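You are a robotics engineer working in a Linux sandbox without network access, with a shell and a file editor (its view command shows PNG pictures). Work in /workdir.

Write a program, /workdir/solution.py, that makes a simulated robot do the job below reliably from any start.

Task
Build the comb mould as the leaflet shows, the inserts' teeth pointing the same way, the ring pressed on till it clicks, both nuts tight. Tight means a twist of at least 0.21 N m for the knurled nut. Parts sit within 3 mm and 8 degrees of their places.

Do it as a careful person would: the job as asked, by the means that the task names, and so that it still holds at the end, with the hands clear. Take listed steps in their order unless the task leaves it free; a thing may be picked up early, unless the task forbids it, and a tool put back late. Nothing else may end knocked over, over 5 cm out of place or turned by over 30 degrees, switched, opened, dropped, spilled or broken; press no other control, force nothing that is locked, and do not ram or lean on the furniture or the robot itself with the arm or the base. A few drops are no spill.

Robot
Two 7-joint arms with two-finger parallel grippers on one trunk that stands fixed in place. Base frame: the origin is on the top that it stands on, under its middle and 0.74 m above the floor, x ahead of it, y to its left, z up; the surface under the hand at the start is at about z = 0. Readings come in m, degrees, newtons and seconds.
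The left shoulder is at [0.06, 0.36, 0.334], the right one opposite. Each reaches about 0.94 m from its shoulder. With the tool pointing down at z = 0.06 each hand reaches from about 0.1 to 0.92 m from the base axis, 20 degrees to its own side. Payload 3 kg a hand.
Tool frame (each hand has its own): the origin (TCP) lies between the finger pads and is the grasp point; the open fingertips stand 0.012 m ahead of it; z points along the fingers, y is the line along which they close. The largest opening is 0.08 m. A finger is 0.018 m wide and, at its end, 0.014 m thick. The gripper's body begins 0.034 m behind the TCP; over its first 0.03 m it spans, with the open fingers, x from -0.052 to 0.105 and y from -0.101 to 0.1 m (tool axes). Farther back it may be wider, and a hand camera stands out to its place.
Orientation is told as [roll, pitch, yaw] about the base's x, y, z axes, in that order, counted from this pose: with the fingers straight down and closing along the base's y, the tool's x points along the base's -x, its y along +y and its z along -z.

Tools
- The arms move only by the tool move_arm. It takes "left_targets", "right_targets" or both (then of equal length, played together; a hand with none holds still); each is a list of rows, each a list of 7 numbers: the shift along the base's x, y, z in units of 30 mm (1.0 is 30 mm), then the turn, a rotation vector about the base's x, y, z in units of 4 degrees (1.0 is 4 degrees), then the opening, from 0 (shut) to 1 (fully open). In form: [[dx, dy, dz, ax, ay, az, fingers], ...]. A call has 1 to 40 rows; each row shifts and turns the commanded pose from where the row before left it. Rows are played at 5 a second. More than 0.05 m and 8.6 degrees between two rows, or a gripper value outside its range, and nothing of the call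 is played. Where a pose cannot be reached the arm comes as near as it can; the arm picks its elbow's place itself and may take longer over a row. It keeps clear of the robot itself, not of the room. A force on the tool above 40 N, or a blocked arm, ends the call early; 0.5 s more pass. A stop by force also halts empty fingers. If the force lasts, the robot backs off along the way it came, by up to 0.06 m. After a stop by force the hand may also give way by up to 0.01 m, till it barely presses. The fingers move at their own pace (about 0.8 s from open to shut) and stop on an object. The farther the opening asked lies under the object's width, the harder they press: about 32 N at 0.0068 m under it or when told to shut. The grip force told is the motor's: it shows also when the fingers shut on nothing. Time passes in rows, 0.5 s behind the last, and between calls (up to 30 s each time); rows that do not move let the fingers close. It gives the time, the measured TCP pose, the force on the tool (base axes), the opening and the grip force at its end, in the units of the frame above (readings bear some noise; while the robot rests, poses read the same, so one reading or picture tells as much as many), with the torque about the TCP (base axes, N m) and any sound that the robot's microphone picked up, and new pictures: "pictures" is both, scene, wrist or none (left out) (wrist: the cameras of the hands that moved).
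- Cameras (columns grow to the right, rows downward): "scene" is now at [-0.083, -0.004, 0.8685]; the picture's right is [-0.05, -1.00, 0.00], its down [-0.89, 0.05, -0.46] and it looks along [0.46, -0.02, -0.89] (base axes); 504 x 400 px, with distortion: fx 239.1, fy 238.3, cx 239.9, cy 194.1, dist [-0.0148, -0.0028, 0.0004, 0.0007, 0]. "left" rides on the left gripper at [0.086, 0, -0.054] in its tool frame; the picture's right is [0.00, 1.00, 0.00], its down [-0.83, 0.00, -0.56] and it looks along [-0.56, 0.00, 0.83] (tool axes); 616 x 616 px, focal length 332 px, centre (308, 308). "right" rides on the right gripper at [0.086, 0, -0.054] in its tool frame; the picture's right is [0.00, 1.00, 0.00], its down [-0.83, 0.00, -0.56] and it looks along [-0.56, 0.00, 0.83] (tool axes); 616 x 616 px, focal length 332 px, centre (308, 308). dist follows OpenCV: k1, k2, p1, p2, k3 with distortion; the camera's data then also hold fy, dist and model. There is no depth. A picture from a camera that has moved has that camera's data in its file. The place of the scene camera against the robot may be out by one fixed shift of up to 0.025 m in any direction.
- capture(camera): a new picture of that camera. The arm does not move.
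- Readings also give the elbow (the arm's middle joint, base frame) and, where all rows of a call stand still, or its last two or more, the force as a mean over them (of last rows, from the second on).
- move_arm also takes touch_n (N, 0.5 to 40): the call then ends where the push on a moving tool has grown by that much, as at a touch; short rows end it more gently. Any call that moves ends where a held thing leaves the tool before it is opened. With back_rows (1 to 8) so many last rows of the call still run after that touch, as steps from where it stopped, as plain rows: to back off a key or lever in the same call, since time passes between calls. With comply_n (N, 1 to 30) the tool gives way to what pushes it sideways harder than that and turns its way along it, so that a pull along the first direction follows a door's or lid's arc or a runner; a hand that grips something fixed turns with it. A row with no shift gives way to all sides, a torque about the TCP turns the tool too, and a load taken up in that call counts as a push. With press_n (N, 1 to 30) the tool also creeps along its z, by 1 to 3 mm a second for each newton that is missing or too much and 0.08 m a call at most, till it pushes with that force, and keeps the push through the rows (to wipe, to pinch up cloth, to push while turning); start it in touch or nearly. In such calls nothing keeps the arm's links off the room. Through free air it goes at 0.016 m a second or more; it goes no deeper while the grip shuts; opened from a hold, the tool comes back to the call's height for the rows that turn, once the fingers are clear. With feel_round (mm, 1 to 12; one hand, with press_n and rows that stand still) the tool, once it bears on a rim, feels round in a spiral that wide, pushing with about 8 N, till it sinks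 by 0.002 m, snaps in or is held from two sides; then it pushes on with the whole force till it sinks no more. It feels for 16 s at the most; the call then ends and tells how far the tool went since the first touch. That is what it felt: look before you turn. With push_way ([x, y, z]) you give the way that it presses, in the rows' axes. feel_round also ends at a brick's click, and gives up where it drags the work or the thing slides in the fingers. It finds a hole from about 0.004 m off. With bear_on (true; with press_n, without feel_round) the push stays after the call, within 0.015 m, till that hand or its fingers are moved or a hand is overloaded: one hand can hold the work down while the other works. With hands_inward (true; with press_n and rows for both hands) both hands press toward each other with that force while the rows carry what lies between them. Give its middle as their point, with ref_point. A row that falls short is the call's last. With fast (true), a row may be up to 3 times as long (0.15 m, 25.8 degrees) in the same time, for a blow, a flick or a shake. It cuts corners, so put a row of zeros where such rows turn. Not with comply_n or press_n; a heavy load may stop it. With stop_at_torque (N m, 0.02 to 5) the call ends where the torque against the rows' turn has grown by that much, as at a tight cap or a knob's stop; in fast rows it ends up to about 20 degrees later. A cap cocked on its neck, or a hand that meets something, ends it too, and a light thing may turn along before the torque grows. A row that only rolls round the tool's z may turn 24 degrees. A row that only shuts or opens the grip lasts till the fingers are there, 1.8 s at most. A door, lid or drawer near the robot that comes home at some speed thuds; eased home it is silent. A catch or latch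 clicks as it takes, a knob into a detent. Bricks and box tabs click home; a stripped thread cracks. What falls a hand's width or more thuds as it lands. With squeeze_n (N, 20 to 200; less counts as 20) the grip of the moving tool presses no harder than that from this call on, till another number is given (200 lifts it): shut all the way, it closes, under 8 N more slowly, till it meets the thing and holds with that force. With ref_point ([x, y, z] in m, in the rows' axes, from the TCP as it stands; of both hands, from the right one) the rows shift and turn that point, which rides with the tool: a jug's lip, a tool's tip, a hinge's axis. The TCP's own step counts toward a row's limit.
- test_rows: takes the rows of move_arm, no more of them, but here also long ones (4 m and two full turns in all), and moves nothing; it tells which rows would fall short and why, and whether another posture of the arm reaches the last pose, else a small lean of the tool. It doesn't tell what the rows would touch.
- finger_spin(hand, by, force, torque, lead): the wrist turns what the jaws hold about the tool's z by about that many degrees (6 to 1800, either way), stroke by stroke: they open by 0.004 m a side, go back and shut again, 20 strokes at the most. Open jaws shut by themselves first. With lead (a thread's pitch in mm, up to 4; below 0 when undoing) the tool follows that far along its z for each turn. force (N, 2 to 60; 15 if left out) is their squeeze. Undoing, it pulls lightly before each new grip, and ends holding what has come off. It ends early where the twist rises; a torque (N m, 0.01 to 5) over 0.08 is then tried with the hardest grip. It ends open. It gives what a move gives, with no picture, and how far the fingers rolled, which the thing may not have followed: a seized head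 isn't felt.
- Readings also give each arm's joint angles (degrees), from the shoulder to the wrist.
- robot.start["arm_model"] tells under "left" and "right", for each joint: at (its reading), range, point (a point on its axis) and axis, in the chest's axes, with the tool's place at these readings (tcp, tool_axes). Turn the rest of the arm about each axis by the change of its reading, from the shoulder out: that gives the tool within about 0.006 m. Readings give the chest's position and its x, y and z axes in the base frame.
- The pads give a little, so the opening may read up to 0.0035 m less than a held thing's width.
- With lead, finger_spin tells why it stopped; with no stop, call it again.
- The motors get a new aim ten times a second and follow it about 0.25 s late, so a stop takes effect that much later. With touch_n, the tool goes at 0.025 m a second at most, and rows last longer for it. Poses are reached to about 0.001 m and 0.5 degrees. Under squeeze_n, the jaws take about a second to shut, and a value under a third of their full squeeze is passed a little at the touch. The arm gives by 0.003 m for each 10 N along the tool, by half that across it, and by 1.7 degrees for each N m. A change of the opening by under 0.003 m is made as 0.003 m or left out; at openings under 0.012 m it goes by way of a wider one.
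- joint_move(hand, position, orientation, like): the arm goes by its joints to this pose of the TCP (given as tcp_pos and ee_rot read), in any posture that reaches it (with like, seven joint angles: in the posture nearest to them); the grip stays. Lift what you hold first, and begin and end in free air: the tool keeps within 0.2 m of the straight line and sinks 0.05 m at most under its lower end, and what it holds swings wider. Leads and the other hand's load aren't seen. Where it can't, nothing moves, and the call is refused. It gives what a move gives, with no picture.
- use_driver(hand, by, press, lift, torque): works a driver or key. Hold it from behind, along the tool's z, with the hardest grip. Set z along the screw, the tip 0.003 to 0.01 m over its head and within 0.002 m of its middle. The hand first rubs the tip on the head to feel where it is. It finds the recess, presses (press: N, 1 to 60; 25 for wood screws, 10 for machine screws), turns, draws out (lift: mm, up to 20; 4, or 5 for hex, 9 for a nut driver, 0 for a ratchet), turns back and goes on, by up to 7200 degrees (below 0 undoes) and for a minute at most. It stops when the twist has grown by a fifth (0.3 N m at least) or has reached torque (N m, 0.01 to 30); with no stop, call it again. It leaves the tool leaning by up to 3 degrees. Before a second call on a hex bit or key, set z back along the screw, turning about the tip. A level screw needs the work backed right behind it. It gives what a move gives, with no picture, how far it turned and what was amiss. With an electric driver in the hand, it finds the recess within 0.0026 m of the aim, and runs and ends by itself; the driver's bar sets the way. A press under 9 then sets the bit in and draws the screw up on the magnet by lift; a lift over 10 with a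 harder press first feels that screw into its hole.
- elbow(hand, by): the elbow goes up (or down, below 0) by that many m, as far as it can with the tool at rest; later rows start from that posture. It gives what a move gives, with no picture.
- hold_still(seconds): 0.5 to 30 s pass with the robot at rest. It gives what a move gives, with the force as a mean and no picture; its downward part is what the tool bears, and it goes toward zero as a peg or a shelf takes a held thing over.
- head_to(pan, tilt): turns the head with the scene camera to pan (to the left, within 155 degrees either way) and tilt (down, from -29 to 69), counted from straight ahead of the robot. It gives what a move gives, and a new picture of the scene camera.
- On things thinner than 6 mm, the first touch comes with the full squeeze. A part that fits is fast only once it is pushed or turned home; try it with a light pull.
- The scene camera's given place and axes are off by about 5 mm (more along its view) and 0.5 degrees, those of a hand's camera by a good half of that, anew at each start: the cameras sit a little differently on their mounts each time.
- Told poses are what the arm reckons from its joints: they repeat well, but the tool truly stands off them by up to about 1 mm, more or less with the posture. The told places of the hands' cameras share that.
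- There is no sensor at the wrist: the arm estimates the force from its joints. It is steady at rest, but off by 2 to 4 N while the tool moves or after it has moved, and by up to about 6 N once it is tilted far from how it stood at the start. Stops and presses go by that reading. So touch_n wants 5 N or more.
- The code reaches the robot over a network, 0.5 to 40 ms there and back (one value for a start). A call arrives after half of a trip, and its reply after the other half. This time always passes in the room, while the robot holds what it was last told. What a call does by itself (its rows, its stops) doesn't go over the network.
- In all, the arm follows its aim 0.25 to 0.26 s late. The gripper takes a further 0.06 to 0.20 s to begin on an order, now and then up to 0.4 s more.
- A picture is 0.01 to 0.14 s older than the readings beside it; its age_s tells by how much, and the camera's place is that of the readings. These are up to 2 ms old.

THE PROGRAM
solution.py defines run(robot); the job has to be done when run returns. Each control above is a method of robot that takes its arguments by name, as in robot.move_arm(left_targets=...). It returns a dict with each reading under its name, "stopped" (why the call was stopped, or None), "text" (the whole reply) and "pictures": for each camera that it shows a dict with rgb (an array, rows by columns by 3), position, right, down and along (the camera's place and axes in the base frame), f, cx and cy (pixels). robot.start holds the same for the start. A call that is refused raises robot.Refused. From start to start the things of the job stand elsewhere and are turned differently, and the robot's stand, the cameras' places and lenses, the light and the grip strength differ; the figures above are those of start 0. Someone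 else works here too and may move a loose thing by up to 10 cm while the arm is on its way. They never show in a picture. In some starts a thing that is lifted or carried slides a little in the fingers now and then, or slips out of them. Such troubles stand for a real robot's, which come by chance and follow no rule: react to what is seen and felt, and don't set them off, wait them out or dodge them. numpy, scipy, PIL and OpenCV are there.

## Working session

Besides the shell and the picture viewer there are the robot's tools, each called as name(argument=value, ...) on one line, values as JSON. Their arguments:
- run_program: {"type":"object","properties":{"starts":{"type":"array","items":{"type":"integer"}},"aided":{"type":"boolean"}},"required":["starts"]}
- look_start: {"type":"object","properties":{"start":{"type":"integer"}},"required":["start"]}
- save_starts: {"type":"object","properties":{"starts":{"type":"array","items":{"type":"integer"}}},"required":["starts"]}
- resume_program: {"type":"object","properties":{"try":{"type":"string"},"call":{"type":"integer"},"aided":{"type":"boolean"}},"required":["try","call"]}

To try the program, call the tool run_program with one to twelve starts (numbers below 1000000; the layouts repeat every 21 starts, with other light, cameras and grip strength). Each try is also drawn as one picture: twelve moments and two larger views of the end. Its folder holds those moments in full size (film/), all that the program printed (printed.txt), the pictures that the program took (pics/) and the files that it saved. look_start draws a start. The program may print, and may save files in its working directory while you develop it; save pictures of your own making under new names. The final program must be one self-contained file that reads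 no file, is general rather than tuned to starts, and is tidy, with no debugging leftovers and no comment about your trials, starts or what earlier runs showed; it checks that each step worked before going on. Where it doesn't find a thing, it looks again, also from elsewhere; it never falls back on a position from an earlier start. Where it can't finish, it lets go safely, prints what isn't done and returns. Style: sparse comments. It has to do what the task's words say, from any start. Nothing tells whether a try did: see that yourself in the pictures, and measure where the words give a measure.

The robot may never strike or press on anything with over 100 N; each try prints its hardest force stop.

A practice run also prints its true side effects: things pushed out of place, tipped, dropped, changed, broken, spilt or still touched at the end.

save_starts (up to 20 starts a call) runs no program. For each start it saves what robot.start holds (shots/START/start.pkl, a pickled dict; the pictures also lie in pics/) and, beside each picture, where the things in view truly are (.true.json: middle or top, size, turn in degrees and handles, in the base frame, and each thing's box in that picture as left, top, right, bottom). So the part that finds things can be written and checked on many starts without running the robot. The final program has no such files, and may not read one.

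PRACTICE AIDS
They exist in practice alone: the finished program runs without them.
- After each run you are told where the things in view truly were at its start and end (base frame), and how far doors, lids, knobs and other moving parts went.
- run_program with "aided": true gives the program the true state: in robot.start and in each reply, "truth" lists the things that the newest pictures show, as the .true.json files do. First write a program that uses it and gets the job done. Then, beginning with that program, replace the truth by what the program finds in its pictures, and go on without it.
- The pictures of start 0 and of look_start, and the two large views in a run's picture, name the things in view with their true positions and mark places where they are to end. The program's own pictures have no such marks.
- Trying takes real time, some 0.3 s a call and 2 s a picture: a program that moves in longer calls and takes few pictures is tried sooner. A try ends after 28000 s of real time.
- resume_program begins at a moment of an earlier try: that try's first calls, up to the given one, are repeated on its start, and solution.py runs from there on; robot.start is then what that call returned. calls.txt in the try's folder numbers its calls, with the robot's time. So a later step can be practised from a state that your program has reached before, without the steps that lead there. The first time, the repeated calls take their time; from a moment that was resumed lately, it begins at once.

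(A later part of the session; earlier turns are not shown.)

run_program(starts=[189,191,192,193,195,196,198,199,200,205,206,208])

```text
start 189: the program ran to its end; ended at 1745 s after 958 calls; force stops 0; side effects: none; picture: runs/055_start189/film.png
truly, at the start (base frame, m): mould base middle [0.519, 0.04, 0.049], turned -178.0 degrees; ejector plate middle [0.407, -0.223, 0.024], turned -178.0 degrees; spacer block middle [0.211, -0.082, 0.016], turned -74.0 degrees; return spring middle [0.52, -0.074, 0.011], turned 135.0 degrees; spacer block middle [0.109, 0.061, 0.016], turned 150.0 degrees; cavity plate middle [0.302, 0.121, 0.008], turned -180.0 degrees; brass comb insert middle [0.303, -0.28, 0.007], turned -52.0 degrees; copper comb insert middle [0.143, 0.202, 0.007], turned -67.0 degrees; guide bush middle [0.782, -0.06, 0.007], turned 174.0 degrees; guide bush middle [0.355, 0.015, 0.007], turned -70.0 degrees; top plate middle [0.74, 0.259, 0.01], turned 100.0 degrees; sprue bush middle [0.625, -0.064, 0.012], turned 4.0 degrees; locating ring middle [0.858, -0.048, 0.006], turned 21.0 degrees; knurled nut middle [0.819, 0.053, 0.008], turned 150.0 degrees; knurled nut middle [0.41, -0.114, 0.008], turned -156.0 degrees; leaflet middle [0.432, 0.293, 0.133], turned 1.0 degrees
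truly, at the end (base frame, m): mould base middle [0.518, 0.038, 0.049], turned -177.0 degrees; ejector plate middle [0.518, 0.038, 0.04], turned -177.0 degrees; spacer block middle [0.452, 0.034, 0.032], turned 4.0 degrees; spacer block middle [0.584, 0.041, 0.032], turned -177.0 degrees; cavity plate middle [0.517, 0.038, 0.056], turned -177.0 degrees; top plate middle [0.519, 0.037, 0.074], turned -177.0 degrees; sprue bush middle [0.519, 0.037, 0.084], turned -163.0 degrees; locating ring middle [0.519, 0.037, 0.09], turned 161.0 degrees; knurled nut middle [0.584, 0.041, 0.092], turned 45.0 degrees; knurled nut middle [0.452, 0.034, 0.092], turned 175.0 degrees
Trying again: the cavity slipped out.
Trying again: the copper slipped out.
The mould is built.

start 191: the program ran to its end; ended at 1399 s after 827 calls; force stops 0; side effects: none; picture: runs/055_start191/film.png
truly, at the start (base frame, m): mould base middle [0.446, 0.169, 0.049], turned -90.0 degrees; ejector plate middle [0.314, 0.197, 0.024], turned -41.0 degrees; spacer block middle [0.507, 0.309, 0.016], turned 66.0 degrees; return spring middle [0.372, 0.382, 0.011], turned 40.0 degrees; return spring middle [0.565, 0.211, 0.011], turned -44.0 degrees; cavity plate middle [0.494, 0.402, 0.008], turned -9.0 degrees; brass comb insert middle [0.346, 0.44, 0.007], turned -96.0 degrees; copper comb insert middle [0.256, 0.312, 0.007], turned -116.0 degrees; guide bush middle [0.484, -0.058, 0.007], turned -1.0 degrees; guide bush middle [0.407, -0.001, 0.007], turned -64.0 degrees; top plate middle [0.566, -0.132, 0.01], turned 95.0 degrees; sprue bush middle [0.437, -0.258, 0.012], turned 13.0 degrees; locating ring middle [0.485, 0.02, 0.006], turned -104.0 degrees;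 knurled nut middle [0.266, -0.001, 0.008], turned 113.0 degrees; knurled nut middle [0.322, 0.07, 0.008], turned 107.0 degrees; bush stand middle [0.435, -0.095, 0.007], turned -90.0 degrees
truly, at the end (base frame, m): mould base middle [0.446, 0.169, 0.049], turned -90.0 degrees; ejector plate middle [0.446, 0.169, 0.04], turned -90.0 degrees; spacer block middle [0.445, 0.235, 0.032], turned 90.0 degrees; spacer block middle [0.446, 0.103, 0.032], turned 90.0 degrees; cavity plate middle [0.446, 0.169, 0.056], turned -90.0 degrees; brass comb insert middle [0.446, 0.194, 0.065], turned -90.0 degrees; copper comb insert middle [0.446, 0.144, 0.065], turned -90.0 degrees; top plate middle [0.445, 0.17, 0.074], turned 90.0 degrees; sprue bush middle [0.445, 0.17, 0.084], turned -124.0 degrees; locating ring middle [0.445, 0.17, 0.09], turned 166.0 degrees; knurled nut middle [0.446, 0.235, 0.092], turned -76.0 degrees; knurled nut middle [0.446, 0.103, 0.092], turned 47.0 degrees
The mould is built.

start 192: the program ran to its end; ended at 1394 s after 783 calls; force stops 0; side effects: none; picture: runs/055_start192/film.png
truly, at the start (base frame, m): mould base middle [0.525, 0.013, 0.049], turned 172.0 degrees; ejector plate middle [0.159, -0.091, 0.024], turned 94.0 degrees; spacer block middle [0.499, 0.145, 0.016], turned 108.0 degrees; spacer block middle [0.328, 0.01, 0.016], turned -122.0 degrees; return spring middle [0.518, -0.092, 0.011], turned 45.0 degrees; cavity plate middle [0.273, 0.141, 0.008], turned 12.0 degrees; brass comb insert middle [0.449, -0.153, 0.007], turned -93.0 degrees; copper comb insert middle [0.075, 0.088, 0.007], turned -17.0 degrees; guide bush middle [0.445, -0.085, 0.007], turned -85.0 degrees; guide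 bush middle [0.784, -0.044, 0.007], turned -95.0 degrees; top plate middle [0.798, 0.279, 0.01], turned 136.0 degrees; sprue bush middle [0.389, 0.004, 0.012], turned -15.0 degrees; locating ring middle [0.84, -0.179, 0.006], turned 73.0 degrees; knurled nut middle [0.678, 0.118, 0.008], turned -162.0 degrees; knurled nut middle [0.673, -0.134, 0.008], turned -27.0 degrees; leaflet middle [0.443, 0.324, 0.133], turned -3.0 degrees
truly, at the end (base frame, m): mould base middle [0.525, 0.013, 0.049], turned 172.0 degrees; ejector plate middle [0.525, 0.013, 0.04], turned 172.0 degrees; spacer block middle [0.59, 0.003, 0.032], turned 172.0 degrees; spacer block middle [0.459, 0.021, 0.032], turned -8.0 degrees; cavity plate middle [0.525, 0.013, 0.056], turned -8.0 degrees; guide bush middle [0.459, 0.021, 0.071], turned -19.0 degrees; guide bush middle [0.59, 0.003, 0.071], turned -58.0 degrees; top plate middle [0.525, 0.012, 0.074], turned 172.0 degrees; sprue bush middle [0.525, 0.011, 0.084], turned -83.0 degrees; locating ring middle [0.525, 0.012, 0.09], turned -82.0 degrees; knurled nut middle [0.59, 0.003, 0.092], turned -168.0 degrees; knurled nut middle [0.46, 0.022, 0.092], turned 136.0 degrees
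The mould is built.

start 193: the program ran to its end; ended at 1612 s after 872 calls; force stops 0; side effects: none; picture: runs/055_start193/film.png
truly, at the start (base frame, m): mould base middle [0.708, -0.175, 0.049], turned 145.0 degrees; ejector plate middle [0.345, 0.007, 0.024], turned -26.0 degrees; spacer block middle [0.136, -0.165, 0.016], turned 3.0 degrees; return spring middle [0.491, -0.073, 0.011], turned -82.0 degrees; spacer block middle [0.185, -0.02, 0.016], turned 34.0 degrees; cavity plate middle [0.324, 0.137, 0.008], turned -25.0 degrees; brass comb insert middle [0.434, -0.09, 0.007], turned 36.0 degrees; copper comb insert middle [0.308, -0.151, 0.007], turned -154.0 degrees; guide bush middle [0.439, -0.156, 0.007], turned 51.0 degrees; guide bush middle [0.646, 0.059, 0.007], turned -76.0 degrees; top plate middle [0.761, 0.108, 0.01], turned 8.0 degrees; sprue bush middle [0.781, 0.214, 0.012], turned 41.0 degrees; locating ring middle [0.57, 0.015, 0.006], turned -31.0 degrees; knurled nut middle [0.606, 0.119, 0.008], turned -12.0 degrees; knurled nut middle [0.454, 0.124, 0.008], turned -69.0 degrees; leaflet middle [0.459, 0.32, 0.133], turned -3.0 degrees
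truly, at the end (base frame, m): mould base middle [0.708, -0.175, 0.049], turned 145.0 degrees; ejector plate middle [0.708, -0.175, 0.04], turned 145.0 degrees; spacer block middle [0.762, -0.213, 0.032], turned 145.0 degrees; spacer block middle [0.654, -0.138, 0.032], turned 144.0 degrees; cavity plate middle [0.708, -0.175, 0.056], turned -35.0 degrees; top plate middle [0.709, -0.176, 0.074], turned 145.0 degrees; sprue bush middle [0.709, -0.176, 0.084], turned -98.0 degrees; locating ring middle [0.709, -0.176, 0.09], turned -60.0 degrees; knurled nut middle [0.762, -0.213, 0.092], turned 175.0 degrees; knurled nut middle [0.654, -0.137, 0.092], turned 24.0 degrees
Trying again: the ejector isn't where it was.
Trying again: the nut slipped out.
The mould is built.

start 195: the program ran to its end; ended at 1366 s after 777 calls; force stops 0; side effects: none; picture: runs/055_start195/film.png
truly, at the start (base frame, m): mould base middle [0.362, 0.047, 0.049], turned 130.0 degrees; ejector plate middle [0.524, 0.31, 0.024], turned -169.0 degrees; spacer block middle [0.355, 0.373, 0.016], turned 33.0 degrees; spacer block middle [0.628, 0.351, 0.016], turned -163.0 degrees; cavity plate middle [0.605, 0.196, 0.008], turned 23.0 degrees; brass comb insert middle [0.245, 0.331, 0.007], turned -146.0 degrees; copper comb insert middle [0.778, 0.23, 0.007], turned -75.0 degrees; guide bush middle [0.502, 0.084, 0.007], turned 140.0 degrees; top plate middle [0.255, -0.141, 0.01], turned -133.0 degrees; sprue bush middle [0.201, 0.186, 0.012], turned -66.0 degrees; locating ring middle [0.253, -0.278, 0.006], turned 101.0 degrees; knurled nut middle [0.176, -0.004, 0.008], turned -92.0 degrees; knurled nut middle [0.402, -0.247, 0.008], turned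 -177.0 degrees; leaflet middle [0.602, -0.074, 0.133], turned -133.0 degrees
truly, at the end (base frame, m): mould base middle [0.362, 0.047, 0.049], turned 130.0 degrees; ejector plate middle [0.362, 0.047, 0.04], turned 130.0 degrees; spacer block middle [0.404, -0.004, 0.032], turned 129.0 degrees; spacer block middle [0.32, 0.098, 0.032], turned -50.0 degrees; cavity plate middle [0.362, 0.047, 0.056], turned -50.0 degrees; top plate middle [0.363, 0.047, 0.074], turned -51.0 degrees; sprue bush middle [0.363, 0.047, 0.084], turned -85.0 degrees; locating ring middle [0.363, 0.047, 0.09], turned 29.0 degrees; knurled nut middle [0.32, 0.098, 0.092], turned -91.0 degrees; knurled nut middle [0.404, -0.004, 0.092], turned -42.0 degrees
The mould is built.

start 196: the program ran to its end; ended at 1429 s after 805 calls; force stops 0; side effects: none; picture: runs/055_start196/film.png
truly, at the start (base frame, m): mould base middle [0.513, 0.077, 0.049], turned 154.0 degrees; ejector plate middle [0.147, -0.055, 0.024], turned -76.0 degrees; spacer block middle [0.547, -0.142, 0.016], turned 151.0 degrees; return spring middle [0.253, -0.2, 0.011], turned 124.0 degrees; spacer block middle [0.349, 0.139, 0.016], turned -27.0 degrees; return spring middle [0.25, -0.029, 0.011], turned 12.0 degrees; cavity plate middle [0.162, 0.115, 0.008], turned -104.0 degrees; brass comb insert middle [0.401, -0.146, 0.007], turned 166.0 degrees; copper comb insert middle [0.348, -0.067, 0.007], turned 159.0 degrees; guide bush middle [0.709, 0.032, 0.007], turned -11.0 degrees; guide bush middle [0.899, 0.226, 0.007], turned 81.0 degrees; top plate middle [0.713, -0.214, 0.01], turned 117.0 degrees; sprue bush middle [0.704, 0.128, 0.012], turned -75.0 degrees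; locating ring middle [0.823, -0.032, 0.006], turned 28.0 degrees; knurled nut middle [0.897, -0.113, 0.008], turned 134.0 degrees; knurled nut middle [0.655, -0.032, 0.008], turned -86.0 degrees
truly, at the end (base frame, m): mould base middle [0.513, 0.077, 0.049], turned 154.0 degrees; ejector plate middle [0.513, 0.078, 0.04], turned -26.0 degrees; spacer block middle [0.453, 0.106, 0.032], turned 154.0 degrees; spacer block middle [0.572, 0.048, 0.032], turned 154.0 degrees; cavity plate middle [0.513, 0.078, 0.056], turned -26.0 degrees; top plate middle [0.514, 0.078, 0.074], turned 154.0 degrees; sprue bush middle [0.514, 0.078, 0.084], turned 169.0 degrees; locating ring middle [0.514, 0.078, 0.09], turned -169.0 degrees; knurled nut middle [0.572, 0.048, 0.092], turned 123.0 degrees; knurled nut middle [0.453, 0.106, 0.092], turned 16.0 degrees
Trying again: the ring isn't where it was.
The mould is built.

start 198: the program ran to its end; ended at 1973 s after 1016 calls; force stops 0; side effects: none; picture: runs/055_start198/film.png
truly, at the start (base frame, m): mould base middle [0.621, 0.052, 0.049], turned -83.0 degrees; ejector plate middle [0.379, 0.034, 0.024], turned 177.0 degrees; spacer block middle [0.215, 0.11, 0.016], turned -9.0 degrees; return spring middle [0.497, -0.061, 0.011], turned 109.0 degrees; spacer block middle [0.269, -0.196, 0.016], turned -47.0 degrees; cavity plate middle [0.393, 0.15, 0.008], turned 14.0 degrees; brass comb insert middle [0.325, -0.081, 0.007], turned 133.0 degrees; copper comb insert middle [0.137, 0.18, 0.007], turned -81.0 degrees; guide bush middle [0.869, -0.052, 0.007], turned -106.0 degrees; guide bush middle [0.513, -0.116, 0.007], turned -41.0 degrees; top plate middle [0.851, 0.147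, 0.01], turned -170.0 degrees; sprue bush middle [0.788, -0.03, 0.012], turned 166.0 degrees; locating ring middle [0.84, -0.107, 0.006], turned -160.0 degrees; knurled nut middle [0.62, -0.123, 0.008], turned 110.0 degrees; knurled nut middle [0.774, -0.088, 0.008], turned -157.0 degrees; leaflet middle [0.505, 0.336, 0.133], turned 1.0 degrees
truly, at the end (base frame, m): mould base middle [0.621, 0.052, 0.049], turned -83.0 degrees; ejector plate middle [0.621, 0.051, 0.04], turned 97.0 degrees; spacer block middle [0.612, 0.117, 0.032], turned 97.0 degrees; spacer block middle [0.628, -0.014, 0.032], turned -84.0 degrees; cavity plate middle [0.62, 0.052, 0.056], turned 97.0 degrees; copper comb insert middle [0.623, 0.027, 0.065], turned -83.0 degrees; guide bush middle [0.629, -0.014, 0.071], turned 156.0 degrees; top plate middle [0.621, 0.051, 0.074], turned -83.0 degrees; sprue bush middle [0.621, 0.051, 0.084], turned -109.0 degrees; locating ring middle [0.621, 0.051, 0.09], turned -67.0 degrees; knurled nut middle [0.613, 0.117, 0.092], turned 93.0 degrees; knurled nut middle [0.629, -0.014, 0.092], turned 176.0 degrees
Trying again: the spring isn't where it was.
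Trying again: the copper slipped out.
Trying again: the copper has moved a little.
Trying again: the sprue slipped out.
The mould is built.

start 199: the program ran to its end; ended at 1488 s after 800 calls; force stops 0; side effects: none; picture: runs/055_start199/film.png
truly, at the start (base frame, m): mould base middle [0.302, 0.137, 0.049], turned -43.0 degrees; ejector plate middle [0.456, 0.264, 0.024], turned 60.0 degrees; spacer block middle [0.534, 0.182, 0.016], turned -168.0 degrees; return spring middle [0.506, 0.077, 0.011], turned 158.0 degrees; spacer block middle [0.452, 0.473, 0.016], turned 38.0 degrees; return spring middle [0.415, 0.352, 0.011], turned 104.0 degrees; cavity plate middle [0.665, 0.312, 0.008], turned -106.0 degrees; brass comb insert middle [0.345, 0.395, 0.007], turned 106.0 degrees; copper comb insert middle [0.614, 0.466, 0.007], turned 2.0 degrees; guide bush middle [0.401, 0.018, 0.007], turned -162.0 degrees; top plate middle [0.249, -0.153, 0.01], turned -132.0 degrees; sprue bush middle [0.214, -0.043, 0.012], turned 5.0 degrees; locating ring middle [0.149, -0.277, 0.006], turned 123.0 degrees; knurled nut middle [0.269, -0.01, 0.008], turned 118.0 degrees; knurled nut middle [0.179, 0.113, 0.008], turned -140.0 degrees; leaflet middle [0.554, -0.088, 0.133], turned -134.0 degrees
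truly, at the end (base frame, m): mould base middle [0.302, 0.137, 0.049], turned -43.0 degrees; ejector plate middle [0.303, 0.137, 0.04], turned 137.0 degrees; spacer block middle [0.254, 0.182, 0.032], turned 137.0 degrees; spacer block middle [0.35, 0.092, 0.032], turned 137.0 degrees; cavity plate middle [0.303, 0.137, 0.056], turned 137.0 degrees; top plate middle [0.302, 0.138, 0.074], turned 137.0 degrees; locating ring middle [0.302, 0.138, 0.09], turned -77.0 degrees; knurled nut middle [0.254, 0.182, 0.092], turned 95.0 degrees; knurled nut middle [0.35, 0.092, 0.092], turned 171.0 degrees
Trying again: the bush isn't where it was.
Trying again: the ring didn't come between the fingers.
The mould is built.

start 200: the program ran to its end; ended at 1579 s after 863 calls; force stops 0; side effects: none; picture: runs/055_start200/film.png
truly, at the start (base frame, m): mould base middle [0.51, 0.053, 0.049], turned 5.0 degrees; ejector plate middle [0.49, -0.106, 0.024], turned -178.0 degrees; spacer block middle [0.22, -0.019, 0.016], turned 175.0 degrees; return spring middle [0.6, -0.098, 0.011], turned 39.0 degrees; spacer block middle [0.253, -0.101, 0.016], turned -17.0 degrees; cavity plate middle [0.131, 0.145, 0.008], turned 174.0 degrees; brass comb insert middle [0.29, -0.02, 0.007], turned 42.0 degrees; copper comb insert middle [0.323, 0.052, 0.007], turned 8.0 degrees; guide bush middle [0.899, 0.128, 0.007], turned -59.0 degrees; guide bush middle [0.833, 0.03, 0.007], turned -12.0 degrees; top plate middle [0.8, -0.098, 0.01], turned -148.0 degrees; sprue bush middle [0.746, 0.117, 0.012], turned 44.0 degrees; locating ring middle [0.634, 0.159, 0.006], turned -41.0 degrees; knurled nut middle [0.357, -0.12, 0.008], turned 81.0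 degrees; knurled nut middle [0.499, 0.174, 0.008], turned 7.0 degrees; leaflet middle [0.437, 0.333, 0.133], turned 0.0 degrees
truly, at the end (base frame, m): mould base middle [0.51, 0.053, 0.049], turned 5.0 degrees; ejector plate middle [0.51, 0.053, 0.04], turned -175.0 degrees; spacer block middle [0.444, 0.047, 0.032], turned -175.0 degrees; spacer block middle [0.576, 0.059, 0.032], turned 6.0 degrees; cavity plate middle [0.51, 0.053, 0.056], turned 5.0 degrees; top plate middle [0.51, 0.054, 0.074], turned -175.0 degrees; sprue bush middle [0.51, 0.054, 0.084], turned -128.0 degrees; locating ring middle [0.51, 0.054, 0.09], turned -27.0 degrees; knurled nut middle [0.444, 0.047, 0.092], turned 73.0 degrees; knurled nut middle [0.575, 0.059, 0.092], turned -90.0 degrees
Trying again: the spacer isn't where it was.
Trying again: the spacer slipped out.
The mould is built.

start 205: the program ran to its end; ended at 1433 s after 815 calls; force stops 0; side effects: none; picture: runs/055_start205/film.png
truly, at the start (base frame, m): mould base middle [0.286, 0.079, 0.049], turned -47.0 degrees; ejector plate middle [0.403, 0.182, 0.024], turned 130.0 degrees; spacer block middle [0.289, 0.36, 0.016], turned -70.0 degrees; return spring middle [0.377, -0.055, 0.011], turned -125.0 degrees; spacer block middle [0.439, 0.308, 0.016], turned 16.0 degrees; return spring middle [0.426, 0.082, 0.011], turned -116.0 degrees; cavity plate middle [0.639, 0.216, 0.008], turned 47.0 degrees; brass comb insert middle [0.195, 0.334, 0.007], turned -52.0 degrees; copper comb insert middle [0.524, 0.266, 0.007], turned 56.0 degrees; guide bush middle [0.178, 0.176, 0.007], turned -141.0 degrees; top plate middle [0.246, -0.134, 0.01], turned -137.0 degrees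; sprue bush middle [0.422, -0.075, 0.012], turned -159.0 degrees; locating ring middle [0.287, -0.285, 0.006], turned 8.0 degrees; knurled nut middle [0.117, 0.044, 0.008], turned -113.0 degrees; knurled nut middle [0.115, -0.221, 0.008], turned 1.0 degrees; leaflet middle [0.611, -0.074, 0.133], turned -134.0 degrees
truly, at the end (base frame, m): mould base middle [0.285, 0.079, 0.049], turned -47.0 degrees; ejector plate middle [0.285, 0.079, 0.04], turned 133.0 degrees; spacer block middle [0.241, 0.127, 0.032], turned 133.0 degrees; spacer block middle [0.33, 0.031, 0.032], turned 133.0 degrees; cavity plate middle [0.285, 0.078, 0.056], turned -47.0 degrees; top plate middle [0.286, 0.08, 0.074], turned -47.0 degrees; sprue bush middle [0.286, 0.08, 0.084], turned -169.0 degrees; locating ring middle [0.286, 0.08, 0.09], turned 147.0 degrees; knurled nut middle [0.241, 0.127, 0.092], turned 80.0 degrees; knurled nut middle [0.33, 0.03, 0.092], turned 171.0 degrees
Trying again: the spacer isn't where it was.
The mould is built.

start 206: the program ran to its end; ended at 1572 s after 878 calls; force stops 0; side effects: none; picture: runs/055_start206/film.png
truly, at the start (base frame, m): mould base middle [0.317, -0.024, 0.049], turned -87.0 degrees; ejector plate middle [0.106, -0.204, 0.024], turned 82.0 degrees; spacer block middle [0.191, 0.031, 0.016], turned 41.0 degrees; return spring middle [0.633, -0.078, 0.011], turned 55.0 degrees; spacer block middle [0.117, -0.06, 0.016], turned -118.0 degrees; return spring middle [0.519, 0.144, 0.011], turned 180.0 degrees; cavity plate middle [0.203, 0.137, 0.008], turned 12.0 degrees; brass comb insert middle [0.214, -0.256, 0.007], turned 139.0 degrees; copper comb insert middle [0.416, 0.073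, 0.007], turned -98.0 degrees; guide bush middle [0.843, 0.054, 0.007], turned 97.0 degrees; guide bush middle [0.458, -0.102, 0.007], turned -92.0 degrees; top plate middle [0.691, 0.177, 0.01], turned 64.0 degrees; sprue bush middle [0.438, 0.183, 0.012], turned 104.0 degrees; locating ring middle [0.515, 0.05, 0.006], turned 32.0 degrees; knurled nut middle [0.763, 0.029, 0.008], turned 111.0 degrees; knurled nut middle [0.64, -0.143, 0.008], turned 113.0 degrees
truly, at the end (base frame, m): mould base middle [0.316, -0.025, 0.049], turned -87.0 degrees; ejector plate middle [0.316, -0.024, 0.04], turned 93.0 degrees; spacer block middle [0.319, -0.09, 0.032], turned 93.0 degrees; spacer block middle [0.312, 0.041, 0.032], turned -87.0 degrees; cavity plate middle [0.316, -0.024, 0.056], turned 93.0 degrees; guide bush middle [0.319, -0.09, 0.071], turned 112.0 degrees; top plate middle [0.316, -0.024, 0.074], turned 93.0 degrees; sprue bush middle [0.316, -0.024, 0.084], turned -43.0 degrees; locating ring middle [0.316, -0.024, 0.09], turned -100.0 degrees; knurled nut middle [0.319, -0.09, 0.092], turned 15.0 degrees; knurled nut middle [0.313, 0.041, 0.092], turned -15.0 degrees
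Trying again: the ejector slipped out.
Trying again: the bush slipped out.
Trying again: stopped (left hand): the arm was blocked (upper arm on something outside); the commanded pose is now the measured one.
Trying again: stopped (left hand): the arm was blocked (upper arm on something outside); the commanded pose is now the measured one.
Trying again: stopped (left hand): the arm was blocked (upper arm on something outside); the commanded pose is now the measured one.
Trying again: stopped (left hand): the arm was blocked; the commanded pose is now the measured one.
The mould is built.

start 208: the program ran to its end; ended at 1653 s after 942 calls; force stops 0; side effects: none; picture: runs/055_start208/film.png
truly, at the start (base frame, m): mould base middle [0.561, 0.023, 0.049], turned -1.0 degrees; ejector plate middle [0.532, -0.147, 0.024], turned -108.0 degrees; spacer block middle [0.387, -0.188, 0.016], turned -77.0 degrees; return spring middle [0.587, 0.143, 0.011], turned -154.0 degrees; spacer block middle [0.181, 0.011, 0.016], turned 0.0 degrees; return spring middle [0.513, 0.15, 0.011], turned -69.0 degrees; cavity plate middle [0.329, -0.004, 0.008], turned -92.0 degrees; brass comb insert middle [0.209, 0.086, 0.007], turned -33.0 degrees; copper comb insert middle [0.267, 0.175, 0.007], turned -41.0 degrees; guide bush middle [0.419, -0.008, 0.007], turned 120.0 degrees; guide bush middle [0.455, 0.107, 0.007], turned 108.0 degrees; top plate middle [0.854, 0.202, 0.01], turned -24.0 degrees; sprue bush middle [0.708, -0.173, 0.012], turned -173.0 degrees; locating ring middle [0.728, -0.055, 0.006], turned 152.0 degrees; knurled nut middle [0.429, -0.106, 0.008], turned 158.0 degrees; knurled nut middle [0.457, -0.189, 0.008],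 turned -89.0 degrees
truly, at the end (base frame, m): mould base middle [0.561, 0.023, 0.049], turned -1.0 degrees; ejector plate middle [0.561, 0.022, 0.04], turned -1.0 degrees; spacer block middle [0.495, 0.023, 0.032], turned -1.0 degrees; spacer block middle [0.627, 0.022, 0.032], turned -1.0 degrees; cavity plate middle [0.561, 0.022, 0.056], turned -1.0 degrees; copper comb insert middle [0.585, 0.022, 0.065], turned -1.0 degrees; guide bush middle [0.627, 0.022, 0.071], turned -59.0 degrees; guide bush middle [0.495, 0.024, 0.071], turned -59.0 degrees; top plate middle [0.562, 0.023, 0.074], turned 179.0 degrees; sprue bush middle [0.562, 0.023, 0.084], turned 22.0 degrees; locating ring middle [0.562, 0.023, 0.09], turned -10.0 degrees; knurled nut middle [0.495, 0.024, 0.092], turned 124.0 degrees; knurled nut middle [0.627, 0.022, 0.092], turned 76.0 degrees
Trying again: the brass slipped out.
Trying again: the brass slipped out.
Trying again: the brass slipped out.
The mould is built.
```

```bash
cd /workdir; ls runs/055_start206 | head; wc -l runs/055_start206/calls.txt; grep -n -i "block" runs/055_start206/calls.txt | cut -c1-400; head -5 runs/055_start206/calls.txt | cut -c1-300
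```

```text
calls.txt
film
film.png
pics
printed.txt
solution.py
878 runs/055_start206/calls.txt
1 9.4 s joint_move
2 11.2 s joint_move
3 12.2 s hold_still
4 12.2 s capture
5 13.6 s joint_move
```

View /workdir/runs/055_start206/film.png

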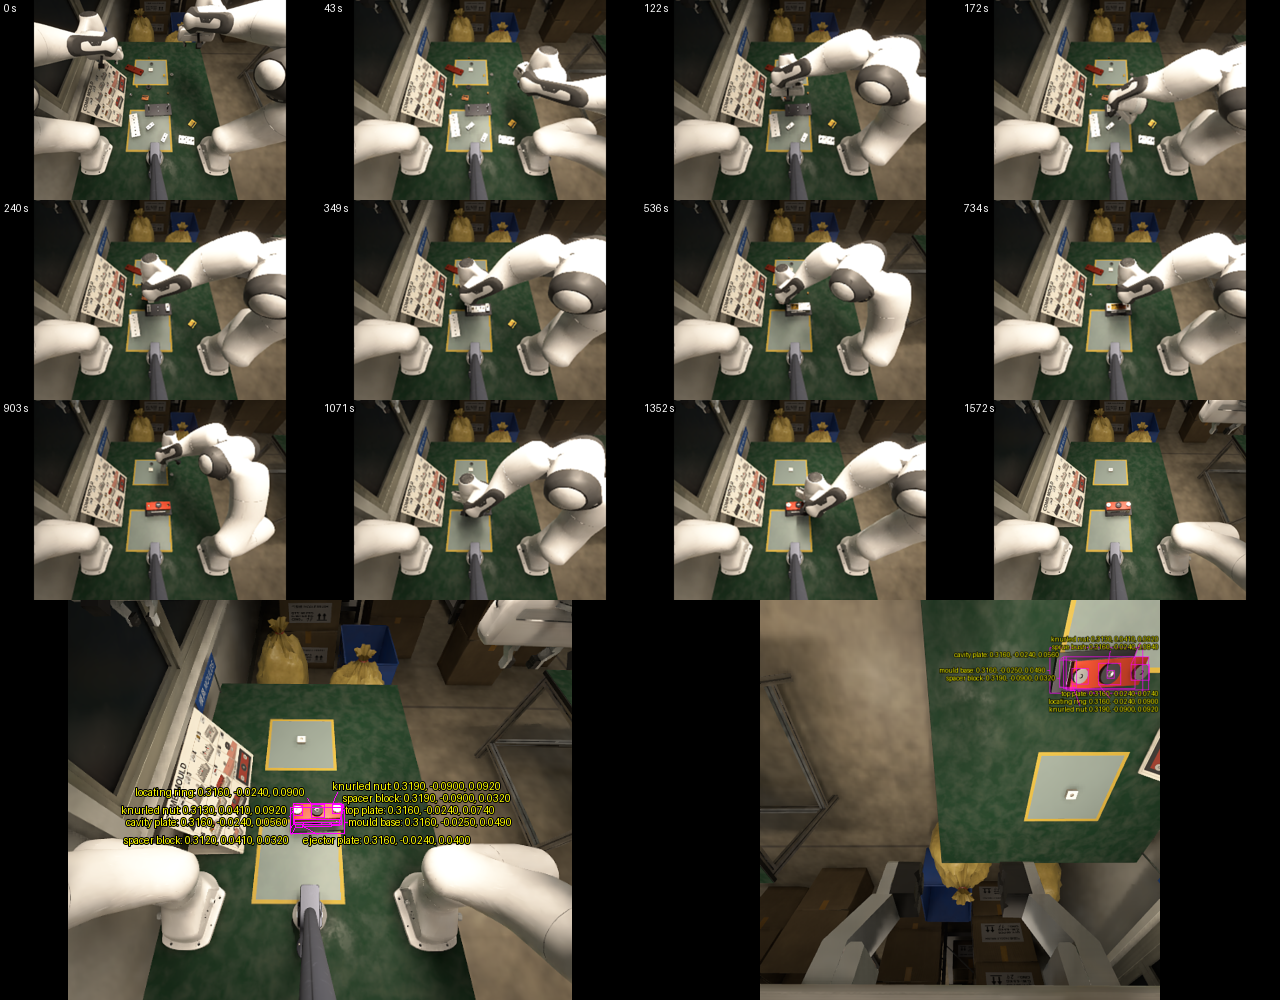

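```bash
cd /workdir; cat src/e_arm.py
```

```text
# ---------------------------------------------------------------- the robot's own shape

def hand_boxes(opening):
    """Pads, knuckles, palm, rear box, camera and its bracket, as (pose, half sizes) in the tool frame."""
    y = opening / 2 / MM
    boxes = [((0, s * (y + 7.2), 3), (9, 7.2, 9), 0) for s in (-1, 1)]
    boxes += [((0, s * (y + 15), -21), (11, 12, 15), 0) for s in (-1, 1)]
    boxes += [((0, 0, -74), (24, 102, 39), 0), ((-36, 0, -64), (16, 17, 18), 0),
              ((94, 0, -68), (14, 16, 14), -34), ((56, 0, -86), (30, 10, 6), -21)]
    return [(shift(*np.multiply(c, MM)) @ turn(y=pitch), np.multiply(half, MM)) for c, half, pitch in boxes]


def box_distance(T, half, points):
    """From boxes at the poses T (B, 4, 4) to the points (N, 3)."""
    d = np.abs((points - T[:, None, :3, 3]) @ T[:, :3, :3]) - half
    return np.linalg.norm(np.maximum(d, 0), axis=2) + np.minimum(d.max(2), 0)


def segment_distance(a, b, points):
    ab, ap = (b - a)[:, None], points - a[:, None]
    t = np.clip((ap * ab).sum(2) / ((ab * ab).sum(2) + 1e-12), 0, 1)
    return np.linalg.norm(ap - t[..., None] * ab, axis=2)


def beads(a, b, radius, step=None):
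    points = span(a, b, step or 0.7 * radius)
    return np.column_stack([points, np.full(len(points), radius)])


def box_beads(T, half, step):
    """Points on the top and the sides of a box, as spheres of no size."""
    points = grid(*(span(-h, h, step) for h in half))
    shell = ((np.abs(points) > half - 1e-6) & (np.sign(points) * T[2, :3] > -0.5)).any(1)
    return np.column_stack([apply(T, points[shell]), np.zeros(shell.sum())])


def thing_beads(thing):
    shape = thing.shape
    if thing.kind == "leaflet":
        points = shape.rows[:, :3]
    elif shape.round:
        rim = shape.hull()[::2]
        points = np.vstack([rim, rim[::2] * (0.4, 0.4, 1), (rim + np.roll(rim, 12, 0))[:12] / 2])
    else:
        return np.vstack([box_beads(T, half, 0.008) for T, half in thing.blocks()])
    return np.column_stack([apply(thing.pose, points), np.zeros(len(points))])


POST = np.vstack([beads((0, 0, 0), (0, 0, 0.035), 0.053, 0.012), beads((0, 0, 0.06), (0, 0, 0.08), 0.045),
                  beads((-0.07, 0, 0.105), (0.06, 0, 0.105), 0.026, 0.01),
                  beads((0.01, 0, 0.11), (-0.2, 0, 0.87), 0.033), [[-0.12, 0, 0.88, 0.1]]])
# Convex solids as rows (outward normal, offset): jamb, wall, sash and sill by the bench; the leaflet on its stand.
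JAMB = [(0, -1, 0, 0.437), (-1, 0, 0, -0.31), (1, 0, 0, 0.25)]
WALLS = [JAMB, [(0, -1, 0, 0.48)], [(0, -1, 0, 0.468), (-1, 0, 0, -0.3)],
         [(0, -1, 0, 0.395), (-1, 0, 0, -0.37), (0, 0, 1, -0.19)]]
EASEL = [(0, -0.882, 0.472, -0.0835), (1, 0, 0, -0.21), (-1, 0, 0, -0.21), (0, 1, 0, -0.097), (0, 0, 1, -0.266)]
PARKS = np.radians([(swing, -lean, 0, 75 + lean, 0, 105, swing)
                    for lean in (40, 25, 55) for swing in (0, 8, -8, 15, -15, 30, -30)])


class Chain:
    """One arm's kinematics, for many postures at once; angles in radians."""

    def __init__(self, model, chest):
        self.at = np.radians(model["at"])
        self.low, self.high = (np.radians(model["range"]) + np.radians([4, -4])).T
        self.low[3] = np.radians(33)
        frames = []
        for point, axis in zip(model["point"], unit(np.array(model["axis"]))):
            x = unit(np.cross(axis, np.eye(3)[np.abs(axis).argmin()]))
            frames.append(shift(*point))
            frames[-1][:3, :3] = np.column_stack([x, np.cross(axis, x), axis])
        frames.append(shift(*model["tcp"]))
        frames[-1][:3, :3] = Rotation.from_matrix(np.transpose(model["tool_axes"])).as_matrix()
        self.links = [chest @ frames[0]] + [inv(a) @ b for a, b in zip(frames, frames[1:])]
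        self.shoulder, self.sense = self.links[0][:3, 3], np.sign(self.links[0][2, 2])
        x, y, _ = self.shoulder
        column = [beads((x, y, 0), (x, y, 0.13), 0.099, 0.03), beads((x, y, 0.15), (x, y, 0.3), 0.087)]
        feet = [beads((x - 0.01, y + s, 0.01), (x - 0.12, y + s, 0.03), 0.07) for s in (-0.04, 0.04)]
        self.pedestal = np.vstack(column + feet)
        self.bad_postures = np.zeros((0, 7))

    def fence(self, planes):
        """Ends the first joint's range short of where the shoulder's cap would meet this solid."""
        q = np.outer(span(self.low[0], self.high[0], 0.01), np.eye(7)[0])
        caps = self.shoulder + 0.135 * np.sign(self.shoulder[1]) * self.frames(q)[:, 1, :3, 2]
        blocked = q[(caps @ planes[:, :3].T + planes[:, 3]).max(1) < 0.01, 0]
        self.low[0] = max([self.low[0], *blocked[blocked < 0] + 0.06])
        self.high[0] = min([self.high[0], *blocked[blocked > 0] - 0.06])

    def fenced(self, q):
        """The first joint's angles, kept the farther from its limits the more the robot's choice of elbow strays."""
        stray = 0.2 * np.abs(q[:, 2]) + 0.25 * np.exp(-(q[:, 1] / 0.2) ** 2)
        return np.clip(q[:, 0], self.low[0] + stray, self.high[0] - stray)

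    def shun(self, q):
        self.bad_postures = np.vstack([self.bad_postures, q])

    def shunned(self, q):
        """Which postures are close to one that has led to trouble."""
        return (np.abs(np.atleast_2d(q)[:, None] - self.bad_postures).max(2) < 0.12).any(1)

    def frames(self, q):
        angle = np.atleast_2d(q) - self.at
        spin = np.tile(np.eye(4), (len(angle), 7, 1, 1))
        spin[..., 0, 0] = spin[..., 1, 1] = np.cos(angle)
        spin[..., 1, 0], spin[..., 0, 1] = np.sin(angle), -np.sin(angle)
        T, out = np.eye(4), []
        for j in range(7):
            T = T @ self.links[j] @ spin[:, j]
            out.append(T)
        return np.stack(out + [T @ self.links[7]], 1)

    def tool(self, q):
        return self.frames(q)[:, 7]

    def solve(self, goals, seed=None):
        """Postures for the tool poses, with the elbow upright or as in the seed, and which of them are valid."""
        if seed is None:
            away = goals[:, :2, 3] - self.shoulder[:2]
            heading = np.arctan2(away[:, 1], away[:, 0])
            yaw = np.arctan2(-goals[:, 0, 1], goals[:, 1, 1])
            q = np.tile(np.radians([0, 20, 0, 125, 0, 35, 0]), (len(goals), 1))
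            q[:, 0] = np.clip(self.sense * heading, self.low[0], self.high[0])
            q[:, 2], q[:, 6] = self.sense * heading - q[:, 0], self.sense * (heading - yaw)
        else:
            q = np.array(np.broadcast_to(seed, (len(goals), 7)))
        swivel, held_back = q[:, 2].copy(), np.zeros(len(q), bool)
        for i in range(26):
            F = self.frames(q)
            error = np.hstack([goals[:, :3, 3] - F[:, 7, :3, 3],
                               0.3 * rotvec_of(goals[:, :3, :3] @ F[:, 7, :3, :3].transpose(0, 2, 1))])
            axes = F[:, :7, :3, 2]
            J = np.concatenate([np.cross(axes, F[:, 7:, :3, 3] - F[:, :7, :3, 3]), 0.3 * axes], 2)
            J[held_back, 0] = 0
            hold = np.array([0, 0, 4e-3, 0, 3e-4, 0, 0]) * (i < 18)
            wish = np.zeros_like(q)
            wish[:, 2], wish[:, 4] = swivel - q[:, 2], -q[:, 4]
            step = np.linalg.solve(J @ J.transpose(0, 2, 1) + np.diag(hold + 2e-4),
                                   J @ error[..., None] + (hold * wish)[..., None])[..., 0]
            q += step / np.maximum(1, np.abs(step).max(1, keepdims=True) / 0.4)
            held_back |= self.fenced(q) != q[:, 0]
            q[:, :6] = np.clip(np.column_stack([self.fenced(q), q[:, 1:6]]), self.low[:6], self.high[:6])
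        if seed is None:
            middle = (self.low[6] + self.high[6]) / 2
            q[:, 6] = middle + wrap(q[:, 6] - middle, 2 * np.pi)
        return q, (np.linalg.norm(error, axis=1) < 1e-3) & (q[:, 6] > self.low[6]) & (q[:, 6] < self.high[6])

    @staticmethod
    def capsules(F):
        """Ends and radius of: shoulder, upper arm, elbow, forearm, wrist."""
        shoulder, upper, elbow, wrist, tool = (F[:, j, :3, 3] for j in (1, 2, 3, 5, 7))
        a2, a4, a5, a6, z = (F[:, j, :3, 2] for j in (1, 3, 4, 5, 7))
        back = a5 * np.sign(((elbow - wrist) * a5).sum(1, keepdims=True))
        return [(shoulder - 0.06 * a2, shoulder + 0.06 * a2, 0.068), (shoulder, upper, 0.06), (upper, elbow, 0.06),
                (elbow - 0.05 * a4, elbow + 0.05 * a4, 0.06), (wrist + 0.36 * back, wrist, 0.058),
                *[(wrist + 0.2 * back + s * 0.03 * a6, wrist + s * 0.07 * a6, 0.05) for s in (-1, 1)],
                (wrist, tool - 0.207 * z, 0.055), (tool - 0.155 * z, tool - 0.25 * z, 0.05),
                (tool - 0.14 * z, tool - 0.14 * z - 0.045 * (F[:, 7, :3, 0] + F[:, 7, :3, 1]), 0.028)]

    def beads(self, q):
        F = self.frames(q)
        parts = [beads(a[0], b[0], r + 0.012) for a, b, r in self.capsules(F)]
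        hand = [(-0.085, 0.085, 0, -0.07, 0.045), (-0.045, 0.045, 0, -0.01, 0.03), (0, 0, 0.09, -0.07, 0.03)]
        parts += [beads(*apply(F[0, 7], np.array([[x, y0, z], [x, y1, z]])), r) for y0, y1, x, z, r in hand]
        return np.vstack([self.pedestal, *parts])


class Space:
    """What one arm has to keep clear of."""

    def __init__(self, chain, solids, cloud, floor):
        self.chain, self.solids, self.cloud, self.floor = chain, solids, cloud, floor

    def near(self, places, radius, cloud):
        low, high = places.min(0) - radius - 0.06, places.max(0) + radius + 0.06
        return cloud[((cloud[:, :3] + cloud[:, 3:] > low) & (cloud[:, :3] - cloud[:, 3:] < high)).all(1)]

    def from_solids(self, points):
        return np.min([(points @ planes[:, :3].T + planes[:, 3]).max(-1) for planes in self.solids], (0, -1))

    def hand_room(self, tools, boxes, floor=True):
        """Least distance, up to 0.06 m, from the boxes that ride with the tool to anything."""
        room = np.full(len(tools), 0.06)
        everything = np.vstack([self.cloud, self.chain.pedestal])
        for local, half in boxes:
            T = tools @ local
            corners = apply(T, CORNERS * half)
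            room = np.minimum(room, self.from_solids(corners))
            if floor:
                room = np.minimum(room, corners[..., 2].min(1) - self.floor)
            cloud = self.near(corners.reshape(-1, 3), 0, everything)
            if len(cloud):
                room = np.minimum(room, (box_distance(T, half, cloud[:, :3]) - cloud[:, 3]).min(1))
        return room

    def link_room(self, F):
        room = np.full(len(F), 0.06)
        for k, (a, b, radius) in list(enumerate(self.chain.capsules(F)))[1:]:
            ends = np.stack([a, b], 1)
            room = np.minimum(room, self.from_solids(ends) - radius)
            cloud = np.vstack([self.cloud, self.chain.pedestal]) if k > 6 else self.cloud
            cloud = self.near(ends.reshape(-1, 3), radius, cloud)
            if len(cloud):
                room = np.minimum(room, (segment_distance(a, b, cloud[:, :3]) - cloud[:, 3]).min(1) - radius)
        return room

    def room(self, q, boxes):
        F = self.chain.frames(q)
        room = np.concatenate([np.minimum(self.hand_room(f[:, 7], boxes), self.link_room(f))
                               for f in np.split(F, range(24, len(F), 24))])
        return np.where(self.chain.shunned(q), np.minimum(room, 0.008), room)

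    def edge_free(self, a, b, boxes, margin, ends):
        """Is the straight way between two postures clear? Close to the route's ends it may be as tight as they are."""
        q = np.linspace(a, b, int(np.abs(b - a) @ (0.6, 0.6, 0.3, 0.4, 0.2, 0.2, 0.12) / 0.02) + 3)
        need = np.full(len(q), margin)
        for end, room in ends:
            need = np.minimum(need, room - 0.002 + 0.04 * np.maximum(np.abs(q - end).max(1) - 0.05, 0))
        return bool((self.room(q, boxes) >= need).all())

    def route(self, start, goal, boxes, margin, low=False):
        """Postures that lead from start to goal, found in a lazily checked road map."""
        chain = self.chain
        ends = list(zip((start, goal), self.room(np.array([start, goal]), boxes)))
        if ends[1][1] < -0.002:
            return None
        if self.edge_free(start, goal, boxes, margin, ends):
            return [goal]
        rng = np.random.default_rng(0)
        for scatter in (0.0, 0.1, 0.25):
            t, rise, sideways = grid(np.linspace(0, 1, 5), (0.03, 0.06, 0.1, 0.16, 0.24, 0.34), (0, 1)).T
            seeds = start + t[:, None] * (goal - start)
            poses = chain.tool(seeds)
            inward = unit(np.array([0.45, 0.0]) - poses[:, :2, 3])
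            poses[:, :2, 3] += sideways[:, None] * (0.08 * inward + scatter * rng.normal(size=inward.shape))
            poses[:, 2, 3] += rise
            nodes, valid = chain.solve(poses, seeds)
            nodes = nodes[valid]
            nodes = np.vstack([start, goal, nodes[self.room(nodes, boxes) > margin]]) if len(nodes) else [start, goal]
            way = self.cheapest(np.array(nodes), lambda a, b: self.edge_free(a, b, boxes, margin, ends), low)
            if way:
                return way
        return None

    def cheapest(self, nodes, free, low):
        height = self.chain.tool(nodes)[:, 2, 3]
        cost = np.linalg.norm((nodes[:, None] - nodes) * (1, 1, 1, 1, 0.5, 0.5, 0.3), axis=2) + 0.15
        cost *= 1 + 6 * low * (height[:, None] + height)
        reached, queue = {}, [(0.0, 0.0, 0, 0)]
        for _ in range(400):
            while queue and queue[0][2] in reached:
                heapq.heappop(queue)
            if not queue:
                return None
            _, so_far, node, before = heapq.heappop(queue)
            if node and not free(nodes[before], nodes[node]):
                continue
            reached[node] = reached[before] + [nodes[node]] if node else []
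            if node == 1:
                return reached[1]
            for k in set(range(len(nodes))) - set(reached):
                total = so_far + cost[node, k]
                heapq.heappush(queue, (total + 1.5 * cost[k, 1] * (k != 1), total, k, node))
        return None
```

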